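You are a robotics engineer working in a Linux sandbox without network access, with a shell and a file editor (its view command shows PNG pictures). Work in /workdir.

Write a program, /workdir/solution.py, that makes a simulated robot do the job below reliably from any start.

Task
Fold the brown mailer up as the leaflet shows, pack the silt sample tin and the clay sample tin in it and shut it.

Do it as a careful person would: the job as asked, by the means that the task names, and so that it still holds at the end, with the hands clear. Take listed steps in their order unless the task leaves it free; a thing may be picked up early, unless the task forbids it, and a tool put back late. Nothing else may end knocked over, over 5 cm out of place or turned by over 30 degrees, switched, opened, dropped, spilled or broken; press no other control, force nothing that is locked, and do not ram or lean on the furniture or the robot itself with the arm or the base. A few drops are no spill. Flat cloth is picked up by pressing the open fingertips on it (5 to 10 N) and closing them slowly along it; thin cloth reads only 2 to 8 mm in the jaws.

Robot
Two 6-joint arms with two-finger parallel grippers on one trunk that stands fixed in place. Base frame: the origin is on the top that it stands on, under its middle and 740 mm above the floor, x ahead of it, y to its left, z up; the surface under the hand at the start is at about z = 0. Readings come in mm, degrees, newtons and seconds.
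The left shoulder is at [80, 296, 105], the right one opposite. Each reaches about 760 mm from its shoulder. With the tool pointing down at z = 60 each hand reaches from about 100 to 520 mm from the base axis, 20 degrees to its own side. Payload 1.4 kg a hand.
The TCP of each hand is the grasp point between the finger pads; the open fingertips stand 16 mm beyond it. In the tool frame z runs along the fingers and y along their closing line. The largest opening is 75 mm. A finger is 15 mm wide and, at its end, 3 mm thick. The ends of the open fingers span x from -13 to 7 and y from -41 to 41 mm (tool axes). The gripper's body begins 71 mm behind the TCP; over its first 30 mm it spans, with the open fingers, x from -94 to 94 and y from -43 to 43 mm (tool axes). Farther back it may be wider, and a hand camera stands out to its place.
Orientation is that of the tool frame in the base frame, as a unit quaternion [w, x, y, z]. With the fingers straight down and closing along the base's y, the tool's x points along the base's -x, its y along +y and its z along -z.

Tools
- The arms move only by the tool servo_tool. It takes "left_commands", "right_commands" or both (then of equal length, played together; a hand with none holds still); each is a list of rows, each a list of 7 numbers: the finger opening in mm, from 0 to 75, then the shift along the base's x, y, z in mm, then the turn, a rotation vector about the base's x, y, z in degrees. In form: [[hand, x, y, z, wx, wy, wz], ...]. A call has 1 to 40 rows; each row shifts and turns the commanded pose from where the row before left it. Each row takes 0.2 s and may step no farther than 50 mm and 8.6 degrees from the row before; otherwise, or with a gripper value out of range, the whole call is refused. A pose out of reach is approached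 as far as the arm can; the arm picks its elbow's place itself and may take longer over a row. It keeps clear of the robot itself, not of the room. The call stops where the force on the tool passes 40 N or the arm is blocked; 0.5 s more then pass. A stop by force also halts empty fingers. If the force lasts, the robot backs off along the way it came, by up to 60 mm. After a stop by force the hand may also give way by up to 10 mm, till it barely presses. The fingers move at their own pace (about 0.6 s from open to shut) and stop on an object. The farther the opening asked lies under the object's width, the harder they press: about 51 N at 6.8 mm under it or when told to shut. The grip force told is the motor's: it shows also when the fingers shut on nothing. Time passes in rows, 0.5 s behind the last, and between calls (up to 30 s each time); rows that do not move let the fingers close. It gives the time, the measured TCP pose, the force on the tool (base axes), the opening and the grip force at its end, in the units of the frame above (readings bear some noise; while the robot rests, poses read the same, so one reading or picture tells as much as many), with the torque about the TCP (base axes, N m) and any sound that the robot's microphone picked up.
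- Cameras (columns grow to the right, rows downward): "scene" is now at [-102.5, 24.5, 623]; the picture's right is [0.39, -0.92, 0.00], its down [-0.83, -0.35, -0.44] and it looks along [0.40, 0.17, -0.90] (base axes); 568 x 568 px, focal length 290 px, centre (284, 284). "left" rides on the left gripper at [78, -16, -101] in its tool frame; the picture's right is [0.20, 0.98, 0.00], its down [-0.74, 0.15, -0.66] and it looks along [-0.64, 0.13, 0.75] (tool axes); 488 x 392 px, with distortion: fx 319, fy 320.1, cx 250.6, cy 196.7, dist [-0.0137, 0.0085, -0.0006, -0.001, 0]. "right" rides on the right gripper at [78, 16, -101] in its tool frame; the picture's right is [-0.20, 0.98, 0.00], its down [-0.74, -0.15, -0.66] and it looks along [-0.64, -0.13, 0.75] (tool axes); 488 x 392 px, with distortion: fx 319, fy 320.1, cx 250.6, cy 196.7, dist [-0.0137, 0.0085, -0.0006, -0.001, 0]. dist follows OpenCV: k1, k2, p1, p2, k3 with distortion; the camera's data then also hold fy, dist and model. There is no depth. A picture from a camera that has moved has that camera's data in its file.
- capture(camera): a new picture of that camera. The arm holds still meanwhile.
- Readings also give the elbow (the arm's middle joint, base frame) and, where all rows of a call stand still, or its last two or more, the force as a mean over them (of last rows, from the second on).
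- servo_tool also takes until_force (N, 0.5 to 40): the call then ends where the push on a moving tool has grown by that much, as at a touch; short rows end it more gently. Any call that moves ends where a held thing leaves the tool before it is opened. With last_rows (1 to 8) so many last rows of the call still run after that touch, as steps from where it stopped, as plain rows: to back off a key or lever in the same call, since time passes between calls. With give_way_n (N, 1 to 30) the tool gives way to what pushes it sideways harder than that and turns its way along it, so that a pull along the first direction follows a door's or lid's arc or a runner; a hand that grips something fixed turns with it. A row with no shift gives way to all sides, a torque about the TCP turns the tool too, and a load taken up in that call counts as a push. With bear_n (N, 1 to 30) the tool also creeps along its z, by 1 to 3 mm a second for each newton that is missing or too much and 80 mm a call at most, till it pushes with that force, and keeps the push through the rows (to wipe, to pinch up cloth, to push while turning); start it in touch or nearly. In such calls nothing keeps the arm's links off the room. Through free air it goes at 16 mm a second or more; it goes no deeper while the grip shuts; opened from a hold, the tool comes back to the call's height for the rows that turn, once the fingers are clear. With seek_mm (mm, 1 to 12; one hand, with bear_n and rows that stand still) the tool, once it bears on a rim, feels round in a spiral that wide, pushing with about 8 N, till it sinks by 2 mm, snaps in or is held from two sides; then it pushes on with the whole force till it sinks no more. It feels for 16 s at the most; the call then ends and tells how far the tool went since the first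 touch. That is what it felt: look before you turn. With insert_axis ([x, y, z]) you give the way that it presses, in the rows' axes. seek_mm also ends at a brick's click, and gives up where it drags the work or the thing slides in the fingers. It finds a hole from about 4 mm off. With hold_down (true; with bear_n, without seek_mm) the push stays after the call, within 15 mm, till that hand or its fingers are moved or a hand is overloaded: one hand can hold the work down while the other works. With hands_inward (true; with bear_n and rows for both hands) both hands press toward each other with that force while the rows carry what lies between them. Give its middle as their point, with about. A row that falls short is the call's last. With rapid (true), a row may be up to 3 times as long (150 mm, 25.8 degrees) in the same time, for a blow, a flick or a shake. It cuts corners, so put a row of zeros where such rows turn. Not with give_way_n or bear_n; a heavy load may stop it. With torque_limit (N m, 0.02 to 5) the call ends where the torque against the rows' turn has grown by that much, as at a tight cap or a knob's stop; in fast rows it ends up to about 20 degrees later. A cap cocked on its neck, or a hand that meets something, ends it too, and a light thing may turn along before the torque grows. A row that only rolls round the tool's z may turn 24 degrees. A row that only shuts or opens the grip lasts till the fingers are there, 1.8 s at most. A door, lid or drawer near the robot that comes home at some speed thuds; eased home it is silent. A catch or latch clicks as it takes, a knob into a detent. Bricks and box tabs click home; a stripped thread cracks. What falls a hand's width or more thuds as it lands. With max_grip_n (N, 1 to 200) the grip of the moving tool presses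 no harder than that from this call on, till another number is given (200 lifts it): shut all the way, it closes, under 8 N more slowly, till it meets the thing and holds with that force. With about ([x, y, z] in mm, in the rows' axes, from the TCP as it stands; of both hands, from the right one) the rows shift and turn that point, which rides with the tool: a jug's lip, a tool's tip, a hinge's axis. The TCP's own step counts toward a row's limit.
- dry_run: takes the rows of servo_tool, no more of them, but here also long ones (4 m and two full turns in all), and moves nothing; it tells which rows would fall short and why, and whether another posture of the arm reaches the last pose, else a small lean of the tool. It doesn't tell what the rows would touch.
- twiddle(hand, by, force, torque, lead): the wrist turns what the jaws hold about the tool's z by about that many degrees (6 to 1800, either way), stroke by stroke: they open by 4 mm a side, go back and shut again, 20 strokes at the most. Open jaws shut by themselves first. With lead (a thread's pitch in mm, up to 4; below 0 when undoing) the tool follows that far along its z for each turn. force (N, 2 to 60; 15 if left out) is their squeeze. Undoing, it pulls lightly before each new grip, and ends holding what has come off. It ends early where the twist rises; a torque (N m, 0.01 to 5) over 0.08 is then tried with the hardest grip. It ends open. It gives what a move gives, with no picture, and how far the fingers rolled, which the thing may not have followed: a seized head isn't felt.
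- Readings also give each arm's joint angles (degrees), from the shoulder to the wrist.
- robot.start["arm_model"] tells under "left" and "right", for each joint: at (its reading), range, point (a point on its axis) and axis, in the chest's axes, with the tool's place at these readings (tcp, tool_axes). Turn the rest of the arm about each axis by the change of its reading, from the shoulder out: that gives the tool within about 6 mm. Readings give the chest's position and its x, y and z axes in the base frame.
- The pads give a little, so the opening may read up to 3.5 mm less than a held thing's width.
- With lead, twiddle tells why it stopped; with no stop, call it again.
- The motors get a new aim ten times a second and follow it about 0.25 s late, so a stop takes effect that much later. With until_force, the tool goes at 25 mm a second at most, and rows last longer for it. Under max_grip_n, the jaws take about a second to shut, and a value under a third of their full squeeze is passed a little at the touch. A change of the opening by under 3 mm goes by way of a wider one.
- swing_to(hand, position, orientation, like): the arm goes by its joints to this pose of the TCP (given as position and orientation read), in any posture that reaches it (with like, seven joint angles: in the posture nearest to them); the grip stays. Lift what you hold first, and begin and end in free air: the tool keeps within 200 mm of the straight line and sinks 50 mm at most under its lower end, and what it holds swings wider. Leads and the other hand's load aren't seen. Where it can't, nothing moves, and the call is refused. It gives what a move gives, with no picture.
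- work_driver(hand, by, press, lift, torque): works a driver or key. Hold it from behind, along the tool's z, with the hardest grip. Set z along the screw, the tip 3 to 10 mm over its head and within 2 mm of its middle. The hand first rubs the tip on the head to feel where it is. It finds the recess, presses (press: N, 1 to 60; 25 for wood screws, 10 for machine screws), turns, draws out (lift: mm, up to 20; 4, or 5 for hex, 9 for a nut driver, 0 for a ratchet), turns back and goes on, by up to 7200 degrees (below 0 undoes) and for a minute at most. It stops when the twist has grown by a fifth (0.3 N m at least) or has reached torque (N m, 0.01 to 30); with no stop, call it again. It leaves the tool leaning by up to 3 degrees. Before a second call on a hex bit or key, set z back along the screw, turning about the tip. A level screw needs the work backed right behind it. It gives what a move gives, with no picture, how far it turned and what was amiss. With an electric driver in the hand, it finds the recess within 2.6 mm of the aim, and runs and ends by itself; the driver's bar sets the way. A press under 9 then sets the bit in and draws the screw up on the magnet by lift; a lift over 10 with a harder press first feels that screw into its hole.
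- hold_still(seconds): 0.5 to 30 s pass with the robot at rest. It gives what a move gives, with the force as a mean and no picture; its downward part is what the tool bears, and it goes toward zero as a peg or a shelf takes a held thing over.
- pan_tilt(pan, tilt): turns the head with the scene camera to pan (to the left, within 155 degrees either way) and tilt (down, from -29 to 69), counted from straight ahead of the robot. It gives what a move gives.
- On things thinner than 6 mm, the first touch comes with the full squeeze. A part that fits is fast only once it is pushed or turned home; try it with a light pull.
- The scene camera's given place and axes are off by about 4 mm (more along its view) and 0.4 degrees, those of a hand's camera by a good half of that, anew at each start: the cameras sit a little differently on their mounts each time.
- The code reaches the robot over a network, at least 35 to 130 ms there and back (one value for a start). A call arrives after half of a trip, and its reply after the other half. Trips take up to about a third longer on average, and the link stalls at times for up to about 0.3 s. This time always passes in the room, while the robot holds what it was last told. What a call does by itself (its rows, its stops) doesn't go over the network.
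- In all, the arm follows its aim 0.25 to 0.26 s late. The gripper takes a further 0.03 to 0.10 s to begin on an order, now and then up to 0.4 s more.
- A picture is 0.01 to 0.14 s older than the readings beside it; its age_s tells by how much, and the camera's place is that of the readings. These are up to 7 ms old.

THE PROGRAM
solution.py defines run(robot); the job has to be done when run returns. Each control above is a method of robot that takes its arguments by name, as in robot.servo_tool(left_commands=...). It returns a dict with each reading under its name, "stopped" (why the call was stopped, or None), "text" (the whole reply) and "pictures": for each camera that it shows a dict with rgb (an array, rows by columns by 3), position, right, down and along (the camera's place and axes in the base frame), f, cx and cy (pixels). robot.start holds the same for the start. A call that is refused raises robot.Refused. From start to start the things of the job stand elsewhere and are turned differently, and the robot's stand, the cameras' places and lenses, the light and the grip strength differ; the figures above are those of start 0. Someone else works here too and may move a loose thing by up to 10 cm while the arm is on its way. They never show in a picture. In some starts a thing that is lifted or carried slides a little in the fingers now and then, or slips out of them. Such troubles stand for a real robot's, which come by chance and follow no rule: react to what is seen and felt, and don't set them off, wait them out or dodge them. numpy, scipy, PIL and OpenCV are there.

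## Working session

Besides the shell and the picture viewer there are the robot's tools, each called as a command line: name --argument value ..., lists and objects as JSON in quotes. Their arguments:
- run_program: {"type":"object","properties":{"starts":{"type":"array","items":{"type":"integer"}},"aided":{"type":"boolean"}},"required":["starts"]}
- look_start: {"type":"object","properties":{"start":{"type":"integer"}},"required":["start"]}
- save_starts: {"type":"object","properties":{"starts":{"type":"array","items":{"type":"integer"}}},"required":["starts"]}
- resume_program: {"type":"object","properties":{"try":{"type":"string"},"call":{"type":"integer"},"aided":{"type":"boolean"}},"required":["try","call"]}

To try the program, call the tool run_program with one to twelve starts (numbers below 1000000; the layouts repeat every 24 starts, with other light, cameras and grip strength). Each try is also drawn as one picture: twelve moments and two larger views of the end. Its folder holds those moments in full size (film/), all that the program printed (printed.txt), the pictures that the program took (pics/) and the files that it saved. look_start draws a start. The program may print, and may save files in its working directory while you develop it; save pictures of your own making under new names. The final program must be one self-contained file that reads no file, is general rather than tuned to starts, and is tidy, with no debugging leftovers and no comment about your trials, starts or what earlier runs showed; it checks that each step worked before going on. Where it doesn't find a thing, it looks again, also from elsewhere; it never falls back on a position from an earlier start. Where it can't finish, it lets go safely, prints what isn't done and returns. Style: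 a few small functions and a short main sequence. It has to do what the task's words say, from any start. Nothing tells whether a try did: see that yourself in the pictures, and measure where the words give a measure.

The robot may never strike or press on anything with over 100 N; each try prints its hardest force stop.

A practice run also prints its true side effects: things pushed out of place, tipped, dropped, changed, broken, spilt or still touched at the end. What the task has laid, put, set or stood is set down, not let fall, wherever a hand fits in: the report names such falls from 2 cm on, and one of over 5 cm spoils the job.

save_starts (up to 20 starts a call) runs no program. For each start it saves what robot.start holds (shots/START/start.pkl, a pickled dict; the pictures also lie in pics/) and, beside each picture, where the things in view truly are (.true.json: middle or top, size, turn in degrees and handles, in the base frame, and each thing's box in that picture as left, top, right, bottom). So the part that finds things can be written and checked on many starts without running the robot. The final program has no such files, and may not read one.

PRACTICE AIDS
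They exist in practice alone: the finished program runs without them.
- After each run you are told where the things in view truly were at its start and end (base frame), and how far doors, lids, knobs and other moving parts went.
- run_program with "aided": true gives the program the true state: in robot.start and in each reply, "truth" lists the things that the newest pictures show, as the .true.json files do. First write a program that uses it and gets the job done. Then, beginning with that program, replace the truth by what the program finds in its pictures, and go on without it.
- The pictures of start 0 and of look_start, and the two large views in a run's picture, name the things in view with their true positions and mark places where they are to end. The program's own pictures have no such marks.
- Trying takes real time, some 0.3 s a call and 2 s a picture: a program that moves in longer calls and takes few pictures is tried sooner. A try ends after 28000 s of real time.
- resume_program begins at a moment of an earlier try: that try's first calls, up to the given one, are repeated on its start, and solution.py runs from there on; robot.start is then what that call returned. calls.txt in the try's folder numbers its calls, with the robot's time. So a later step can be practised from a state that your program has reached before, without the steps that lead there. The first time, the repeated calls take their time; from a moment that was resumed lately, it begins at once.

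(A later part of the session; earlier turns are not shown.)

```bash
cd /workdir; cat src/d_rig.py; cat src/g_strokes.py
```

```text
# ---------------------------------------------------------------- the robot

@dataclass
class Way:
    """A waypoint: the place between the fingertips, the tool's axes, the opening, the force to push with,
    the length of the steps that lead there and the seconds to stay."""
    tip: np.ndarray
    axes: np.ndarray
    gap: float = 0
    push: tuple = (0, 0, 0)
    step: float = 6
    stay: float = 0

    def placed(self, frame):
        return replace(self, tip=frame.out(self.tip), axes=frame.R @ self.axes, push=frame.R @ self.push)

    def moved(self, shift, **changes):
        return replace(self, tip=self.tip + shift, **changes)

    def of(self, hand):
        """The right hand's waypoint, mirrored if it is for the left."""
        if hand == 'right':
            return self
        flip = np.diag([-1., 1, 1])
        return replace(self, tip=flip @ self.tip, axes=flip @ self.axes * [1, -1, 1], push=flip @ self.push)


def between(start, end, gap, step):
    """Rows (frame, opening) that lead straight from one frame to another."""
    turn = to_rotvec(end.R @ start.R.T)
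    count = max(1, int(np.ceil(max(norm(end.p - start.p) / step, norm(turn) / 7))))
    return [(Frame(start.p + (end.p - start.p) * k, from_rotvec(turn * k) @ start.R), gap)
            for k in np.arange(1, count + 1) / count]


def steps_from(last, rows):
    """Rows (frame, opening) as the shifts and turns that the robot takes."""
    frames = [last] + [frame for frame, _ in rows]
    return [np.r_[gap, b.p - a.p, to_rotvec(b.R @ a.R.T)].tolist() for a, (b, gap) in zip(frames, rows)]


def joint_rows(hand, postures, gap, is_tight):
    """Rows that lead by the joints from the first of these postures through the others, at half speed where it is tight."""
    rows = []
    for start, end in zip(postures, postures[1:]):
        for count in range(1, 200):
            tool = tool_frame(hand, np.linspace(start, end, count + 1))
            turns = to_rotvec(tool.R[1:] @ tool.R[:-1].transpose(0, 2, 1))
            if norm(np.diff(tool.p, axis=0)).max() < 38 and norm(turns).max() < 8.2:
                break
        q = np.linspace(start, end, 2 * count + 1)[1:]
        tool = tool_frame(hand, q[is_tight(q) | (np.arange(len(q)) % 2 == 1)])
        rows += rows[-1:] + [(Frame(p, R), gap) for p, R in zip(tool.p, tool.R)]
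    return rows


class Rig:
    """The robot as it truly stands and moves. Postures are joint angles as they are commanded and read."""

    def __init__(self, robot):
        self.robot, self.reading = robot, robot.start
        self.errors = {'left': ARM_ERROR_MEAN, 'right': ARM_ERROR_MEAN, 'scene': np.zeros(6)}
        self.sent = {hand: self.read(hand) for hand in SIDE}
        self.gap = dict.fromkeys(SIDE, 75.)
        self.lenses = {hand: Picture(robot.start['pictures'][hand]) for hand in SIDE}
        self.mounts = {hand: self.read(hand).inverse() @ self.lenses[hand].camera for hand in SIDE}
        self.astray = set(SIDE)  # hands whose command is known only from a reading
        self.touches = []  # hand, its reading and the true height of its fingertips
        self.clicks = 0

    def call(self, name, **arguments):
        reply = getattr(self.robot, name)(**arguments)
        if 'clock' in reply:
            self.reading = reply
        self.clicks += reply['text'].count('click')
        return reply

    def read(self, hand):
        return Frame(vec(*self.reading[f'{hand}_position']),
                     Rotation.from_quat(np.roll(self.reading[f'{hand}_orientation'], -1)).as_matrix())

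    def opening(self, hand):
        return self.reading[f'{hand}_finger_gap']

    def q(self, hand):
        return posture(hand, self.sent[hand].p, self.sent[hand].R)

    def here(self, hand):
        """The waypoint at which the hand truly is."""
        tool = true_tool(hand, self.read(hand), self.errors[hand])
        return Way(tool.out(TIP), tool.R, self.gap[hand])

    def centres(self, hand, q, gap):
        errors = self.errors[hand]
        return stand_error(hand, errors).out(ball_centres(hand, q + joint_errors(hand, q, errors), gap))

    def posture_for(self, hand, tip, axes):
        stand = stand_error(hand, self.errors[hand])
        q = true = posture(hand, stand.into(tip - axes @ TIP), stand.R.T @ axes)
        for _ in range(2):
            q = true - joint_errors(hand, q, self.errors[hand])
        return q

    def command(self, hand, way):
        """The frame to send, which lies beyond the waypoint by as much as the joints give under the push."""
        q = self.posture_for(hand, way.tip, way.axes)
        if spare(q) < -2:
            raise Trouble(f'the {hand} hand cannot reach there')
        points, R, axes = chain(hand, q)
        torques = np.cross(axes, points[6] + R[5] @ TIP - points[:6]) @ way.push / 1000
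        return tool_frame(hand, q + np.degrees(torques / STIFFNESS))

    def force(self, hand):
        """What the fingertips push with."""
        return -vec(*self.reading[f'{hand}_wrist_force'])

    def play(self, rows, **options):
        """Sends rows (frame, opening) by hand; a hand with fewer stays at its last. False if a touch ended them."""
        while any(rows.values()):
            count = min(40, max(map(len, rows.values())))
            meant = {hand: (rows.get(hand, []) + (rows.get(hand) or [(self.sent[hand], self.gap[hand])])[-1:] * count)
                     for hand in SIDE}
            commands = {f'{hand}_commands': steps_from(self.sent[hand], meant[hand][:count]) for hand in rows}
            for hand in rows:
                self.sent[hand], self.gap[hand] = meant[hand][count - 1]
            reply = self.call('servo_tool', **commands, **options)
            stop = reply['stopped']
            if not stop and 'as far as the arm can' not in reply['text']:
                rows = {hand: part[count:] for hand, part in rows.items() if part[count:]}
                continue
            for hand in SIDE if stop else rows:
                self.sent[hand] = self.read(hand)
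                self.astray.add(hand)
            if stop and 'held thing' in stop:
                done = int(re.search(r'row (\d+)', stop)[1])
                rows = {hand: between(self.sent[hand], *meant[hand][done - 1], 10) + rows.get(hand, [])[done:]
                        for hand in SIDE}
            elif stop and options:
                return False
            else:
                raise Trouble(stop or 'an arm fell short')
        return True

    def follow(self, hand, ways, **options):
        rows, last = [], self.sent[hand]
        for way in ways:
            frame = self.command(hand, way)
            rows += between(last, frame, way.gap, way.step)
            last = frame
            if way.stay < 2:
                rows += rows[-1:] * round(way.stay / .2)
            else:
                self.play({hand: rows})
                self.call('hold_still', seconds=way.stay)
                rows = []
        return self.play({hand: rows}, **options)

    def first_blocked(self, hand, rows):
        """The posture of the first row that the robot says it would not get to; None if it gets to all."""
        rows = rows[::-(len(rows) // 40 + 1)][::-1]
        text = self.call('dry_run', **{f'{hand}_commands': steps_from(self.sent[hand], rows)})['text']
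        for row in re.findall(r'\(row (\d+)', text):
            frame, _ = rows[int(row) - 1]
            return posture(hand, frame.p, frame.R)

    def realign(self, hand):
        """In free air: makes the command known again."""
        if hand in self.astray:
            frame = self.sent[hand]
            self.call('swing_to', hand=hand, position=frame.p.tolist(), like=self.reading[f'{hand}_joint angles'],
                      orientation=np.roll(Rotation.from_matrix(frame.R).as_quat(), 1).tolist())
            self.astray.remove(hand)

    def land(self, hand, way):
        """Feels for the surface at the waypoint and learns from its height. Gives the shift that takes the waypoint onto it."""
        way = replace(way, push=(0, 0, 0))
        above = way.moved(Z * 17, step=15)
        self.follow(hand, [above])
        drift = (above.tip - self.here(hand).tip) * [.7, .7, 0]
        along, idle = way.axes[:, 2], self.force(hand)
        for height in (11, 6, 1.5, -3, -6, -9, -12):
            self.follow(hand, [way.moved(drift + (Z if height > 0 else -along) * height, step=3)])
            push = (self.force(hand) - idle) @ along
            if push > (7 if height > 0 else 4):
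                surface = way.tip[2] - .05 * push
                high = self.here(hand).tip[2] - surface
                self.touches.append((hand, self.read(hand), surface))
                self.errors[hand] = self.errors[hand] - high / 2 * ARM_HEIGHT_ERROR
                return drift + Z * high / 2
            if height > 5:
                idle = self.force(hand)
        self.follow(hand, [way.moved(Z * 45, step=15)])
        raise NoWay('no surface is felt under the fingertips')

    def pin(self, hand, way):
        """Presses the fingertips on the card with the waypoint's force."""
        way = way.moved(self.land(hand, way) + Z * 1.5)
        for _ in range(5):
            self.follow(hand, [way])
            missing = self.force(hand)[2] - way.push[2]
            if missing < 3:
                return
            way = replace(way, tip=np.r_[self.here(hand).tip[:2], way.tip[2] - missing / 4])

    def picture(self, camera, leaflet=None, data=None):
        """A picture with the camera's true frame, and the frame that was read."""
        picture = Picture(data or self.call('capture', camera=camera)['pictures'][camera])
        read = picture.camera
        picture.camera = true_camera(camera, read, camera in SIDE and self.read(camera), self.errors)
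        arms = [np.c_[self.centres(hand, posture(hand, self.read(hand).p, self.read(hand).R), self.opening(hand)),
                      BALL_RADIUS * 1.1 + 4] for hand in SIDE]
        picture.hide(np.concatenate([*arms, STAND]), leaflet)
        return picture, read


# ---------------------------------------------------------------- strokes, for the right hand in the mailer's frame

def spoke(out, angle):
    """The direction from a crease along a panel that lay towards the bearing out and is now folded up by the angle."""
    return heading(out) * np.cos(np.radians(angle)) + Z * np.sin(np.radians(angle))


def behind_lid(u, radius, angle, off=4):
    """A place just outside the back wall and lid when they stand at the angle."""
    return vec(u, 54, 1.5) + spoke(90, angle) * radius + spoke(90, angle - 90) * off


def prise_ways(crease, out, length, roll, squeeze, tilt, end):
    """From the table the fingertips press into a panel's edge and rise, so that friction takes the edge along."""
    def at(angle, sink, push):
        return Way(crease + spoke(out, angle) * length + heading(out) * 2.5 - Z * sink, aim(out, 1 - tilt * angle, roll),
                   0, push, 2, .2)
    return [at(0, 0, (0, 0, 0)).moved(heading(out) * 7), at(0, 2, -squeeze * heading(out))] + [
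        at(t, .5, 3 * spoke(out, t + 90) - squeeze * spoke(out, t)) for t in (8, 14, *range(20, end + 1, 5))]


def lid_lift_ways():
    """Lifts the lid and back wall by the rear edge of the raised wing, and holds them past upright."""
    def axes(t):
        return rot(Y, np.interp(t, [0, 45], [12, 25])) @ aim(80, np.interp(t, [0, 45], [8, 0]), 180)

    def edge(t, radius, drop):
        return vec(98, 54, -drop) + spoke(90, t) * radius + spoke(90, t + 90) * 7

    def inwards(t):
        return -.3 * X - .95 * spoke(90, t)
    ways = [Way(edge(0, 159, 7) + Z * z, axes(0), step=step) for z, step in ((45, 15), (10, 15), (0, 6))]
    ways += [Way(edge(0, 146, 6), axes(0), 0, 5 * inwards(0), 3, .2)]
    ways += [Way(edge(t, 140, drop) + Y * 5, axes(t), 0, push * inwards(t) + 1.3 * spoke(90, t + 90) + Z * 2 * (t < 60), 4, .2)
             for t, push, drop in ((8, 4, 6), (18, 4, 6), (30, 3.6, 6), (42, 2.4, 6), (55, 1.2, 7), (70, 0, 11), (85, 0, 18))]
    return ways + [Way(behind_lid(93, 118, 100, 2), axes(100), 0, 2 * spoke(90, 190), stay=10)] + [
        Way(behind_lid(*place), axes(100), step=10) for place in ((98, 122, 80), (98, 125, 65), (145, 125, 65))]


def lid_scoop_ways(start):
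    """Reaches in from the side under the lid, which is raised to the start angle, and holds it past upright."""
    def at(t, u=60, push=2.2, **more):
        axes = aim(*(np.interp(t, [10, 97], ends) for ends in ((-9, 30), (49, 58), (-85, -110))))
        tip = behind_lid(u, 116, t, np.interp(t, [40, 97], [14, 4]))
        return Way(np.maximum(tip, (0, 0, 5)), axes, 0, push * spoke(90, t + 90), **more)
    beside = at(start - 7, 140, 0, step=12)
    return [beside.moved(Z * 40), beside, at(start - 7, push=0), *(at(t) for t in np.linspace(start, 97, 7)[:-1]),
            at(97, stay=10), at(75, push=0, step=10), at(42, push=0, step=10), at(42, 145, 0, step=12)]


def front_ways():
    """Gets under the front wall, which is prised up a little, takes it over and presses it down inside.

    The fingers rise faster than the wall's edge, which would jam if it had to slide up them."""
    crease, length = vec(-25, -54, 0), 54.5

    def lean(t):
        return np.interp(t, [22, 70, 110], [5, 12, 30])

    def axes(t):
        return aim(-90, lean(t), 90)

    def under(t, drop):
        return crease + spoke(-90, t) * length - Z * (drop - 1) - Y * (2.6 + drop * np.tan(np.radians(10 - lean(t))))

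    def behind(t, radius):
        return crease + Z * 1.5 + spoke(-90, t) * radius + spoke(-90, t - 90) * 3.7
    ways = [Way(crease + vec(0, -length - 12, 1), axes(0)), Way(under(22, 20), axes(22), 0, Y * 6, 3, .2)]
    ways += [Way(under(t, drop), axes(t), 0, 3 * spoke(-90, t + 90) - push * spoke(-90, t), 3, .2)
             for t, drop, push in ((36, 18, 9), (52, 15.5, 7), (70, 13, 3.6))]
    ways += [Way(behind(t, radius), axes(t), 0, push * spoke(-90, t + 90), 4, .2)
             for t, radius, push in ((92, 42, 4), (120, 40, 5), (140, 38, 8))]
    upright = aim(-90, 15, 90)
    ways += [Way(behind(115, 44), upright, step=4), Way(behind(125, 44), upright, step=4)]
    ways += [Way(behind(t, 44), upright, 0, push * spoke(-90, t + 90), 2, stay)
             for t, push, stay in ((135, 4, .2), (140, 8, .2), (145, 14, .2), (150, 20, .2), (152, 26, 15))]
    return ways + [Way(behind(t, radius), upright) for t, radius in ((140, 48), (120, 48), (100, 48), (90, 75))]


def back_ways(start):
    """Takes the lid from the start angle far over the base, so that the back wall springs back to upright."""
    def axes(t):
        return rot(Y, np.interp(t, [90, 130], [25, 18])) @ aim(85, np.interp(t, [46, 100], [3, 5]), 180)

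    def under(t, off):
        return behind_lid(76, 148, t, 0) + vec(0, off, -14)
    ways = [Way(under(start, 25) + (45, 0, 20), axes(0)), Way(under(start, 20), axes(0), step=12)]
    ways += [Way(under(t, 5), axes(t), 0, push * spoke(90, t + 90)) for t, push in ((start, 0), (65, 1.5), (85, 2.5))
             if t >= start]
    ways += [Way(behind_lid(u, radius, t), axes(t), 0, push * spoke(90, t + 90))
             for t, radius, u, push in ((100, 126, 71, 2.5), (120, 100, 61, 3), (128, 70, 56, 3), (131, 46, 56, 4))]
    ways += [Way(behind_lid(56, 46, 148), axes(148), 0, 9 * spoke(90, 238), 2, 12)]
    ways += [Way(behind_lid(u, radius, t, 5), axes(t), step=8)
             for t, radius, u in ((135, 50, 56), (122, 100, 66), (102, 126, 76), (78, 135, 79))]
    return ways + [Way(behind_lid(145, 135, 78), axes(72), step=15)]


def upright_ways(start):
    """Pushes the flap from behind till the back wall, which leans outwards at the start angle, is upright."""
    axes = aim(-10, 45, 10)
    first, last = (Way(behind_lid(50, 185, t), axes, step=15) for t in (start - 11, 80))
    return [first.moved((45, 0, 45)), first, Way(behind_lid(50, 185, 93), axes, step=9, stay=1.4), last,
            last.moved((110, 0, 20), step=25)]


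def ear_ways(wall, angles, stay, *keys):
    """Pushes an ear through the angles, and leaves it. Meanwhile the hand goes through the keys: azimuth, lean, roll
    and the fingertips' height. They start low and rise, or the wall would tip inwards and jam the ear on the card."""
    def at(t, off=4.5, push=0, **more):
        ear = Mailer({wall: 87, f'right {wall} ear': t}).panels[f'right {wall} ear']
        *turn, height = (np.interp(t, np.linspace(angles[0], angles[-1], len(keys)), values) for values in zip(*keys))
        return Way(ear.out(vec(119, (54 + height) * (1 if wall == 'back' else -1), 1.5 - off)), aim(*turn), 0, ear.R @ Z * push,
                   **more)
    beside, rest = at(angles[0], 15, step=10), angles[-1] * .57
    return ([beside.moved(beside.axes[:, 2] * -48), beside,
             *(at(t, push=2, step=5) for t in angles[:-1]), at(angles[-1], push=3, step=5, stay=stay)],
            [at((angles[-1] + rest) / 2, step=8), at(rest - 14, step=8), at(rest - 14, step=15).moved((8, 0, 34))])


BACK_EAR_OVER = ear_ways('back', (-46, -23, 0, 25, 50, 72, 95), 1.4,
                         (50, 20, -90, 10), (33, 31, -96, 9), (15, 42, -101, 15), (-2, 53, -107, 22))
BACK_EAR_HOME = ear_ways('back', (44, 66, 90, 113, 136, 158), 10, (-5, 50, 38, 20), (-25, 39, 82, 26))
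FRONT_EAR_HOME = ear_ways('front', (-50, -26, -2, 23, 48, 73, 98, 123, 147), 10,
                          (-54, 22, 55, 14), (-28, 24, 66, 20), (34, 42, 18, 29))


def pinched_turn(path, stay_at, stay):
    """Pinches a panel at the first of the path's places and axes, takes it along the path and lets it go."""
    ways = [Way(*place, stay=stay * (k == stay_at)) for k, place in enumerate(path)]
    first, last = ways[0], ways[-1]
    return [first.moved(first.axes[:, 2] * -58, gap=44), replace(first, gap=44, step=12), replace(first, stay=.8),
            *ways[1:], replace(last, gap=24, stay=.4), last.moved(last.axes[:, 2] * -58, gap=24, step=12)]


def wing_back_ways():
    """Flattens the wing that was prised up, as it would be in the side wall's way."""
    return pinched_turn([(vec(77, 54, 118) + heading(-t) * 20, aim(-t, 45, 0)) for t in (22, 3, -16, -35, -19, -3)], 3, 5)


def flap_ways():
    def at(t):
        return vec(54, 54, 56.4) + rot(X, -t / 10.8) @ Z * 104.7 + rot(X, t) @ Z * 24, rot(X, t) @ aim(0, 90, 0)
    return pinched_turn([at(t) for t in (*np.linspace(0, 108, 6), 65)], 5, 7)


def wing_ways():
    """One finger sweeps the wing round to the inside of the lid; then the jaws shut on both."""
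    axes = aim(0, 80, 0)

    def sweep(u, v, gap, push=(0, 0), **more):
        return Way(vec(u, v + gap / 2 + 1.5, 106), axes, gap, (*push, 0), **more)

    def squeeze(u, gap, **more):
        return Way(vec(u, 56 - gap / 2, 106), axes, gap, **more)
    return [sweep(150, 84, 54).moved(Z * 15), sweep(106, 84, 54, step=12),
            *(sweep(*place) for place in ((108, 50, 54, (0, -1.5)), (108, 34, 54, (0, -2.5)), (101, 21, 54, (-1, -2)),
                                          (89, 15, 54, (-2, -1)), (74, 19, 54, (-2, 0)), (63, 25, 42, (-2, 1)),
                                          (56, 30, 33, (-1, 1)))),
            squeeze(51, 24, push=-X, stay=.4), squeeze(49, 12, stay=8), squeeze(70, 36, step=8),
            squeeze(125, 44, step=8).moved(Z * 15)]


def front_grip(u, lean):
    """The jaws shut on the upright front wall."""
    return Way(vec(u, -54, 28), aim(0, lean, 0))


def tumble_ways(grip):
    """Rolls the mailer, held by the front wall, onto its side wall and back, which breaks that crease."""
    crease = vec(88.3, 0, 0)
    return [Way(crease + rot(Y, t) @ (grip.tip - crease), rot(Y, t) @ grip.axes, 0, -5 * Z, 8, 5 * (t == 62))
            for t in (*np.linspace(0, 62, 10)[1:], *np.linspace(62, 0, 8)[1:])]


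def lifting(u, z, side, lean, gap, push, step=6):
    """The inner finger is at u and z; the tool leans to the side and to the front."""
    axes = rot(Y, side) @ aim(-90, lean, 0)
    return Way(vec(u, -6, z) + axes[:, 1] * np.sign(axes[0, 1]) * gap / 2, axes, gap, vec(*push), step)


def astride(u, v, z, gap, push=0, step=4, stay=0):
    return Way(vec(u, v, z), aim(-90, 38, 0), gap, -push * Z, step, stay)


# The inner finger lifts the side wall and bends its lining over; from the top if the lining is bent already.
SIDE_UP = [lifting(*place) for place in (
    (213, 50, 22, 15, 0, (0, 0, 0)), (195, 28, 24, 15, 0, (0, 0, 0), 12), (170, 36, 30, 15, 0, (0, 0, 0)),
    (152, 55, 30, 26.5, 0, (-1, 0, 0)), (130, 68, 30, 38, 0, (-2, 0, 0)), (110, 76, 22.5, 38, 14, (-2, 0, 0)),
    (92, 82, 15, 38, 28, (-2, 0, 0)), (74, 82, 7.5, 38, 42, (-2, 0, 0)), (63, 72, 0, 38, 42, (-2, 0, -1)))]
SIDE_UP_AGAIN = [lifting(*place) for place in (
    (125, 95, 30, 38, 56, (0, 0, 0)), (88, 62, 30, 38, 56, (0, 0, 0), 10), (70, 62, 22, 38, 42, (-1, 0, 0)),
    (63, 56, 8, 38, 38, (-1, 0, -1)))]
# The jaws straddle the side wall, fold its lining down inside and close in on both.
LINING_DOWN = [astride(84, -6, 52, 42, 3, stay=.4), astride(82, -6, 36, 42, 3), astride(78, 0, 22, 40, 1),
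               astride(76, 0, 11, 38, stay=.4), astride(78, 0, 11, 27, step=10, stay=.8), astride(80, 0, 14, 21, step=10, stay=.8)]
SIDE_LEAVE = [astride(84, 0, 14, 30, stay=.8), astride(84, -26, 75, 30, step=12)]


def tab_ways(gap):
    """The jaws shut to the gap and draw the lining down, so that its tabs go into their slots."""
    return [astride(82, -2, 17, 15, step=10, stay=.8), astride(84, -4, 23, 12.5, step=10), astride(84, -4, 23, gap, stay=.8),
            astride(84, 3, 9, gap, step=2, stay=.4)]


# The open fingers push the shut mailer by its back wall towards the front.
SHOVE = [Way(vec(0, v, z), aim(-90, 0, 0), 60, step=10) for v, z in ((78, 90), (78, 22), (-10, 22), (5, 22), (5, 90))]


LID_VIEW = Way(vec(140, -30, 130), aim(0, 30, 0), 75)


def down(angle):
    """The direction back along the lid, or the flap, when it has turned by the angle from upright."""
    return rot(X, angle) @ -Z


def on_lid(lid, pad, tilt, gap, push, stay=0):
    """The front finger is at the pad, counted from the flap's crease, and the other behind it; the tool tilts to the front."""
    return Way(vec(0, 54, 56.4) - 104.7 * down(lid) + pad + down(tilt + 90) * gap / 2,
               rot(X, tilt) @ aim(0, np.interp(lid, [20, 73], [40, 8]), 0), gap, push, stay=stay)


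def pressing(lid, tilt, gap, push, stay=0):
    """The rear finger presses on the lid."""
    return on_lid(lid, 24 * down(lid) + 1.5 * down(lid + 90) - down(tilt + 90) * gap, tilt, gap, -push * down(lid + 90), stay)


def tuck_ways(lid, flap):
    """From these angles on, one finger lies on the lid and the other keeps the flap folded under until it is well
    behind the front wall."""
    def fork(lid, flap, radius, gap, push, stay=0):
        pad = radius * down(lid + flap - 180) + 1.5 * down(lid + flap - 270)
        return on_lid(lid, pad, np.interp(lid, [22, 73, 79], [0, 42, 39]), gap, -push * Z, stay)
    lids = np.linspace(lid, 22 + .68 * lid, 4)
    ways = [fork(*key) for key in zip(lids, np.linspace(flap, 130, 4), (31, 29, 27, 26), (56, 47, 36, 24), (0, 3, 4, 2.5))]
    ways += [fork(t, 135, 26, 24, 2.5) for t in (35, 50, 62, 73) if t > lids[-1] + 2]
    return [ways[0].moved(Z * 35), *ways, fork(79, 135, 22, 24, 2.5, .6),
            pressing(79, 27, 28, 2, .4), pressing(79, 18, 40, 2, .4), pressing(81, 15, 60, 3, .4)]


LID_HOME = [pressing(92.5, 15, 60, 8, 20), pressing(90, 15, 60, 0).moved(Z * 8), pressing(90, 15, 60, 0).moved(Z * 70, step=12)]
```

```bash
cd /workdir; cat src/c_vision.py; cat src/b_things.py
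```

```text
# ---------------------------------------------------------------- pictures

class Picture:
    """A white-balanced, undistorted picture, its camera's frame and which of its pixels show more than the robot."""

    def __init__(self, data):
        self.K = np.array([(data['f'], 0, data['cx']), (0, data.get('fy', data['f']), data['cy']), (0, 0, 1)])
        self.camera = Frame(vec(*data['position']), np.column_stack([data[k] for k in ('right', 'down', 'along')]))
        rgb = data['rgb'].astype(np.float32)
        if 'dist' in data:
            rgb = cv2.undistort(rgb, self.K, np.array(data['dist']))
        smooth = cv2.blur(rgb, (5, 5)).reshape(-1, 3)
        pale = smooth[smooth.max(1) < 252]
        pale = pale[pale[:, 2] >= np.percentile(pale[:, 2], 90)]
        self.rgb = rgb = cv2.GaussianBlur(rgb, (0, 0), .7) / np.median(pale, 0)
        self.warmth = rgb[..., 0] - rgb[..., 2]
        self.brown = np.clip((self.warmth / (rgb.sum(2) + .15) - .075) * 25, -1, 1)
        self.clear = cv2.erode((rgb.sum(2) > 0).astype(np.float32), np.ones((5, 5)), borderValue=0)

    def project(self, points, camera=None):
        local = (camera or self.camera).into(points) @ self.K.T
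        return local[..., :2] / np.maximum(local[..., 2:], 1)

    def rays(self, pixels):
        rays = np.insert(pixels, 2, 1, axis=-1) @ (self.camera.R @ np.linalg.inv(self.K)).T
        return rays / norm(rays)[..., None]

    def on_plane(self, pixels, z):
        rays = self.rays(pixels)
        return self.camera.p + rays * (z - self.camera.p[2]) / np.minimum(rays[..., 2:], -1e-3)

    @staticmethod
    def sample(layer, pixels):
        return map_coordinates(layer, [pixels[..., 1], pixels[..., 0]], order=1)

    def hide(self, balls, leaflet=None, step=4):
        """Marks what lies behind these balls or on the leaflet as not seen."""
        height, width = self.clear.shape
        rays = self.rays(np.dstack(np.meshgrid(np.arange(1.5, width, step), np.arange(1.5, height, step))))
        offsets = balls[:, :3] - self.camera.p
        apart = norm(offsets) > balls[:, 3] + 15
        hidden = (rays @ offsets[apart].T > np.sqrt(norm(offsets[apart]) ** 2 - balls[apart, 3] ** 2)).any(2)
        if leaflet:
            sheet = leaflet @ SHEET
            eye, towards = sheet.into(self.camera.p), rays @ sheet.R
            depth = -eye[2] / np.where(np.abs(towards[..., 2]) < 1e-6, 1e-6, towards[..., 2])
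            spot = eye + towards * depth[..., None]
            hidden |= (depth > 0) & (np.abs(spot[..., 0]) < 205) & (np.abs(spot[..., 1] - 150) < 148)
        self.clear *= cv2.resize((~hidden).astype(np.float32), (width, height), interpolation=cv2.INTER_NEAREST)


def silhouette(shape, faces):
    """Fills panels given as the pixels of their two faces."""
    mask = np.zeros(shape, np.uint8)
    for corners in faces:
        cv2.fillConvexPoly(mask, cv2.convexHull(np.round(corners.reshape(-1, 2) * 8).astype(np.int32)), 1, shift=3)
    return mask.astype(np.float32)


def covered(picture, mailer):
    return silhouette(picture.clear.shape, [picture.project(s) for s in mailer.solids()])


def agreement(picture, mailer):
    """How many more pixels within the mailer's silhouette are brown than not, and how many are seen."""
    seen = covered(picture, mailer) * picture.clear
    return (seen * picture.brown).sum(), seen.sum()


def search_pose(picture, mailer, reach, turns, cell=3):
    """The mailer shifted by up to reach and turned by one of the turns so that it covers the brown best."""
    size, pad = 300 // cell, reach // cell
    steps = np.arange(-size - pad, size + pad + 1) * cell
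    ground = mailer.frame.p * [1, 1, 0] + np.dstack([*np.meshgrid(steps, steps), np.full((len(steps),) * 2, CARD)])
    evidence = picture.sample(picture.brown * picture.clear, picture.project(ground))
    best = None
    for turn in turns:
        shadows = [picture.on_plane(picture.project(s), CARD) - mailer.frame.p
                   for s in mailer.but({'yaw': mailer['yaw'] + turn}).solids()]
        inside = silhouette((2 * size + 1,) * 2, [s[..., :2] / cell + size for s in shadows])
        template = 1.7 * inside - .7 * cv2.dilate(inside, np.ones((15, 15)))
        _, score, _, (i, j) = cv2.minMaxLoc(cv2.matchTemplate(evidence, template, cv2.TM_CCORR))
        if best is None or score > best[0]:
            best = score, {'x': mailer['x'] + (i - pad) * cell, 'y': mailer['y'] + (j - pad) * cell,
                           'yaw': wrap(mailer['yaw'] + turn)}
    return mailer.but(best[1])


def search_angle(picture, mailer, name, angles):
    """The mailer with this panel at the angle that agrees best; a tie goes to the angle that was expected."""
    tried = [mailer.but({name: angle}) for angle in (mailer[name], *angles)]
    return max(tried, key=lambda m: agreement(picture, m)[0] - .3 * abs(m[name] - mailer[name]))


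@dataclass
class Edges:
    """Points of the blank's outline, and the places and directions in which a picture shows them."""
    points: np.ndarray
    panels: np.ndarray
    pixels: np.ndarray
    normals: np.ndarray
    expected: int

    def misses(self, picture, mailer, camera=None):
        return ((picture.project(mailer.place(self.points, self.panels), camera) - self.pixels) * self.normals).sum(1)


def outline_samples(picture, mailer):
    """The edge points on the silhouette: their numbers, places in the blank, pixels and outward normals."""
    under, over, ahead = (mailer.place(EDGE_POINT + d, EDGE_PANEL) for d in (0, Z * CARD, EDGE_ALONG))
    raised = under[:, 2] > 10
    under, over, ahead = map(picture.project, (under, over, ahead))
    normals = (ahead - under) @ [(0, 1), (-1, 0)] / (norm(ahead - under)[:, None] + 1e-9)
    mask = covered(picture, mailer)
    middle, beside = (under + over) / 2, normals * (2.5 + norm(over - under)[:, None] / 2)
    sides = picture.sample(mask, middle - beside) - picture.sample(mask, middle + beside)
    normals *= np.sign(sides)[:, None]
    # Near the table a cut edge lies in shade, so there the brown ends with the face that is turned to the camera.
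    facing = np.array([frame.into(picture.camera.p)[2] > 0 for frame in mailer.panels.values()])[EDGE_PANEL]
    top = np.where(raised, ((over - under) * normals).sum(1) > 0, facing)[:, None]
    outer = np.abs(sides) > .7
    return EDGE_PANEL[outer], (EDGE_POINT + top * Z * CARD)[outer], np.where(top, over, under)[outer], normals[outer]


def match_edges(picture, mailer, width):
    """Looks across the silhouette's outline, by width pixels each way, for the step from brown to not brown."""
    panels, points, pixels, normals = outline_samples(picture, mailer)
    steps = np.arange(-width - 1, width + 1.1, .5)
    across = pixels[:, None] + normals[:, None] * steps[:, None]
    in_view = picture.sample(picture.clear, across).min(1) > .5
    warmth = picture.sample(picture.warmth, across)
    drop = warmth[:, :-4] - warmth[:, 4:]
    row, k = np.arange(len(drop)), drop[:, 1:-1].argmax(1) + 1
    before, peak, after = drop[row, k - 1], drop[row, k], drop[row, k + 1]
    offset = steps[k + 2] + .5 * np.clip(.5 * (before - after) / np.minimum(before - 2 * peak + after, -1e-6), -1, 1)
    pixels = pixels + normals * offset[:, None]
    beyond = 2 + CARD * picture.K[0, 0] / norm(mailer.frame.p - picture.camera.p)
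    found = in_view & (peak > .03) & (picture.sample(picture.brown, pixels + normals * beyond) < 0)
    found &= picture.sample(picture.brown, pixels - normals * 2.5) > 0
    return Edges(points[found], panels[found], pixels[found], normals[found], in_view.sum())


def fit_outline(picture, mailer, spreads, widths):
    """Adjusts the named parts of the mailer's state, each trusted to its spread, to the outline in the picture.

    Gives the mailer, its edges and the share of the outline in view that was found where it should be."""
    def varied(x):
        return mailer.but({name: mailer[name] + spread * k for (name, spread), k in zip(spreads.items(), x)})

    def costs(x):
        misses = edges.misses(picture, varied(x)) / scale
        tamed = 2 * np.sqrt(1 + misses ** 2) - 2 if width > 4 else np.log1p(misses ** 2)
        return np.r_[scale * np.sign(misses) * np.sqrt(tamed), x]
    x = np.zeros(len(spreads))
    for width in widths:
        edges, scale = match_edges(picture, varied(x), width), max(.6, width / 6)
        x = least_squares(costs, x, max_nfev=12).x
    fitted = varied(x)
    return fitted, edges, (np.abs(edges.misses(picture, fitted)) < 1.5).sum() / max(edges.expected, 30)


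def find_leaflet(pictures, mailer=None):
    """The leaflet's frame, from its three by three drawings with white between them; None if it is not seen."""
    def spots(columns, rows):
        return SHEET.out(np.array([(a, b, 0.) for a in columns for b in rows]))
    drawn, blank = spots((-150, -110, -20, 20, 110, 150), (58, 138, 218)), spots((-66, 66), (58, 138, 218))
    blank = np.r_[blank, spots((-130, 0, 130), (8, 270)), spots((-165, -35, 95), (168,)), spots((-200, 200), (58, 138))]
    points, weights = np.r_[drawn, blank], np.r_[[1] * len(drawn), [-1] * len(blank)]
    inks = []
    for picture in pictures:
        seen = picture.clear * (1 - covered(picture, mailer) if mailer else 1)
        inks.append(cv2.GaussianBlur(np.clip(picture.warmth / (picture.rgb.sum(2) + .15) / .04 - 1, -1, 1) * seen, (0, 0), 1.5))

    def best(middle, shifts, turns):
        feet = middle + np.array([(a, b, 0) for a in shifts for b in shifts])
        found = []
        for turn in turns:
            R = rot(Z, turn)
            places = feet[:, None] + points @ R.T
            scores = np.mean([picture.sample(ink, picture.project(places)) for picture, ink in zip(pictures, inks)], 0) @ weights
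            scores[(feet - pictures[0].camera.p) @ R[:, 1] < 0] = 0
            found.append((scores.max(), turn, feet[scores.argmax()]))
        return max(found, key=lambda f: f[0])
    _, turn, foot = best(vec(100, 0, 0), np.arange(-540, 541, 15), range(0, 360, 6))
    score, turn, foot = best(foot, np.arange(-18, 19, 3), turn + np.arange(-6, 7))
    return Frame(foot, rot(Z, turn)) if score > (12 if mailer else 15) else None


def find_tins(picture):
    """The feet of the tins in view. From above, a tin is a pale disc with dark lettering that stands out from its shade."""
    light = np.log(picture.rgb.min(2).clip(0) + .1)
    tops = np.dstack([*np.mgrid[-300:700:3, -750:750:3], np.full((334, 500), TIN_HEIGHT)])
    pixels, radius = picture.project(tops), np.hypot(*np.mgrid[-30:31:3, -30:31:3])
    text, label, rim, shade = (np.float32(ring / ring.sum()) for ring in (
        radius < 11, np.abs(radius - 16) < 3, np.abs(radius - 22) < 2, np.abs(radius - 26) < 3))
    likeness = np.pad(np.max([cv2.matchTemplate(picture.sample(light, pixels), template, cv2.TM_CCOEFF_NORMED)
                              for template in (label - shade, 2 * label - text - rim)], 0), 10)
    peaks = (likeness == cv2.dilate(likeness, np.ones((13, 13)))) & (likeness > .2)
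    peaks &= cv2.blur(picture.sample(picture.clear, pixels), (11, 11)) > .7
    peaks &= picture.camera.p[2] - TIN_HEIGHT > .45 * norm(tops - picture.camera.p)
    shifts = np.array([(a, b, 0) for a in range(-6, 7) for b in range(-6, 7)])
    spokes = heading(np.arange(0, 360, 15))[:, None] * np.arange(27)[:, None]
    found = []
    for top in tops[peaks][np.argsort(-likeness[peaks])[:30]]:
        polar = picture.sample(light, picture.project(top + shifts[:, None, None] + spokes))
        roundness = np.tanh((polar[..., 16:24] - polar[..., 19:27]) / .1).mean(1).max(1)
        best = roundness.argmax()
        if roundness[best] > .6 and polar[best, :, 14:20].max(1).mean() - polar[best, :, :11].mean() > .05:
            found.append((roundness[best], (top + shifts[best]) * [1., 1, 0]))
    return [foot for _, foot in sorted(found, key=lambda f: -f[0])]


# ---------------------------------------------------------------- calibration

@dataclass
class Sighting:
    """The flat blank's edges in one picture, with the camera's and tool's frames as they were read."""
    camera: str
    picture: Picture
    camera_read: Frame
    tool_read: Frame
    edges: Edges
    lie: int


def true_camera(camera, camera_read, tool_read, errors):
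    if camera not in SIDE:
        return camera_read @ nudged(errors[camera])
    mount = tool_read.inverse() @ camera_read
    return true_tool(camera, tool_read, errors[camera]) @ mount @ nudged(errors[camera][15:])


def blank_edges(picture, mailer):
    """The flat blank's edges in a picture whose camera may be some centimetres and degrees off; None if unsure."""
    mailer = search_pose(picture, mailer, 48, range(-8, 9, 2))
    free = {'x': 30, 'y': 30, 'z': 20, 'pitch': 6, 'roll': 6, 'yaw': 6}
    fitted, edges, share = fit_outline(picture, mailer, free, (18, 12, 8, 5, 3, 3))
    good = np.abs(edges.misses(picture, fitted)) < 1.5
    if share > .6 and good.sum() > 40:
        return Edges(edges.points[good], edges.panels[good], edges.pixels[good], edges.normals[good], edges.expected)


def calibrate(sightings, lies, touches):
    """The errors of both arms and of the head's camera that explain the touches and the sightings of the blank as it lay."""
    def unpack(x):
        errors = {hand: ARM_ERROR_MEAN + ARM_ERROR_SPREAD * part for hand, part in zip(SIDE, x[:42].reshape(2, -1))}
        errors['scene'] = HEAD_ERROR_SPREAD * x[42:48]
        return errors, [lie.but({k: lie[k] + 10 * d for k, d in zip(('x', 'y', 'yaw'), part)})
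                        for lie, part in zip(lies, x[48:].reshape(-1, 3))]

    def view_misses(x):
        errors, blanks = unpack(x)
        return [s.edges.misses(s.picture, blanks[s.lie], true_camera(s.camera, s.camera_read, s.tool_read, errors))
                / np.sqrt(len(s.edges.pixels)) for s in sightings]

    def touch_misses(x):
        errors = unpack(x)[0]
        return [(true_tool(hand, reading, errors[hand]).out(TIP)[2] - height) / 2 for hand, reading, height in touches]
    x = np.zeros(48 + 3 * len(lies))
    while True:
        x = least_squares(lambda x: np.concatenate([x / 2.5, touch_misses(x), *view_misses(x)]), x, ftol=1e-3).x
        rms = [norm(misses) for misses in view_misses(x)]
        if max(rms) < 3:
            return unpack(x)
        del sightings[int(np.argmax(rms))]


# ---------------------------------------------------------------- the things' shapes

CARD = 3
TIN_RADIUS, TIN_HEIGHT = 23.5, 23
LEAFLET_LEAN = 26.8
SHEET = Frame(vec(0, 0, 0), rot(X, 90 - LEAFLET_LEAN))  # the printed face, from the middle of its foot


def cut_out():
    """The panels: parent, a point of the crease, the bearing from the crease outwards, outline."""
    def box(u0, u1, v0, v1):
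        return [(u0, v0), (u1, v0), (u1, v1), (u0, v1)]
    flap = [(72, 213.6), (72, 236), (69, 250), (62, 258), (52, 262)]
    ear = [(85, 56), (130, 56), (133, 60), (133, 90), (109, 105), (85, 106.5)]
    wing = [(77, 109.5), (85, 112), (95, 119), (108, 134), (120, 152), (120, 186), (77, 205)]
    panels = {'base': (None, (0, 0), 0, box(-88.3, 88.3, -54, 54)),
              'front': ('base', (0, -54), -90, box(-85, 85, -108.5, -54)),
              'back': ('base', (0, 54), 90, box(-85, 85, 54, 108.9)),
              'lid': ('back', (0, 108.9), 90, box(-77, 77, 108.9, 213.6)),
              'flap': ('lid', (0, 213.6), 90, flap + [(-u, v) for u, v in flap[::-1]])}
    for hand, s in SIDE.items():
        for name, parent, u, outline in (
                ('front ear', 'front', 85, np.multiply(ear, [1, -1])), ('back ear', 'back', 85, ear),
                ('wing', 'lid', 77, wing), ('wall', 'base', 88.3, box(88.3, 143.3, -54.3, 54.3)),
                ('rim', f'{hand} wall', 143.3, box(143.3, 150.2, -50.5, 50.5)),
                ('lining', f'{hand} rim', 150.2, [(150.2, -50.5), (202, -48), (202, 48), (150.2, 50.5)])):
            panels[f'{hand} {name}'] = (parent, (-s * u, 0), 90 + 90 * s, np.multiply(outline, [-s, 1]))
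    return {name: (parent, vec(*crease, CARD / 2), np.cross(heading(out), Z), np.insert(vec(*outline), 2, 0, axis=1))
            for name, (parent, crease, out, outline) in panels.items()}


PANELS = cut_out()


def edge_samples(step=4):
    """Points along all the panels' edges, the edges' directions there, and the panels' numbers."""
    rows = []
    for number, (*_, outline) in enumerate(PANELS.values()):
        for a, b in zip(outline, np.roll(outline, -1, 0)):
            n = round(norm(b - a) / step)
            rows += [(*(a + (b - a) * (k + .5) / n), *((b - a) / norm(b - a)), number) for k in range(n)]
    rows = np.array(rows)
    return rows[:, :3], rows[:, 3:6], rows[:, 6].astype(int)


EDGE_POINT, EDGE_ALONG, EDGE_PANEL = edge_samples()


def pose_misses(poses, goal):
    return np.stack([poses[..., 0] - goal[0], poses[..., 1] - goal[1], wrap(poses[..., 2] - goal[2])], -1)


class Mailer:
    """The mailer in one state: x, y, z, pitch, roll, yaw and each panel's angle at its crease; 0 if left out."""

    def __init__(self, state):
        self.state = state
        self.frame = Frame(vec(self['x'], self['y'], self['z']),
                           rot(Z, self['yaw']) @ rot(X, self['pitch']) @ rot(Y, self['roll']))
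        self.pose, self.panels = vec(self['x'], self['y'], self['yaw']), {}
        for name, (parent, crease, axis, _) in PANELS.items():
            R = rot(axis, self[name])
            self.panels[name] = self.panels.get(parent, self.frame) @ Frame(crease - R @ crease, R)

    def __getitem__(self, name):
        return self.state.get(name, 0.)

    def but(self, changes):
        return Mailer({**self.state, **changes})

    def at(self, pose):
        return self.but(dict(zip(('x', 'y', 'yaw'), pose)))

    def misses(self, pose):
        return pose_misses(self.pose, pose)

    def is_near(self, pose, slack):
        return (np.abs(self.misses(pose)) < slack).all()

    def place(self, points, panels):
        """Where points of the flat blank are now."""
        frames = self.panels.values()
        return apply(np.array([f.R for f in frames])[panels], points) + np.array([f.p for f in frames])[panels]

    def solids(self):
        """The corners of each panel's two faces."""
        return [self.panels[name].out(np.array([outline, outline + Z * CARD])) for name, (*_, outline) in PANELS.items()]

    def distance(self, points):
        return np.min([box_distance(self.panels[name].into(points), outline.min(0), outline.max(0) + Z * CARD)
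                       for name, (*_, outline) in PANELS.items()], 0)


def box_distance(points, low, high):
    return norm(points - np.clip(points, low, high))


def leaflet_distance(leaflet, points):
    """From the wedge that holds the sheet and its prop."""
    local = leaflet.into(points)
    beyond = np.stack([np.abs(local[..., 0]) - 210, local[..., 1] - 193, local[..., 2] - 265,
                       SHEET.into(local)[..., 2]], -1)
    return np.where(beyond.max(-1) > 0, norm(np.maximum(beyond, 0)), beyond.max(-1))
```

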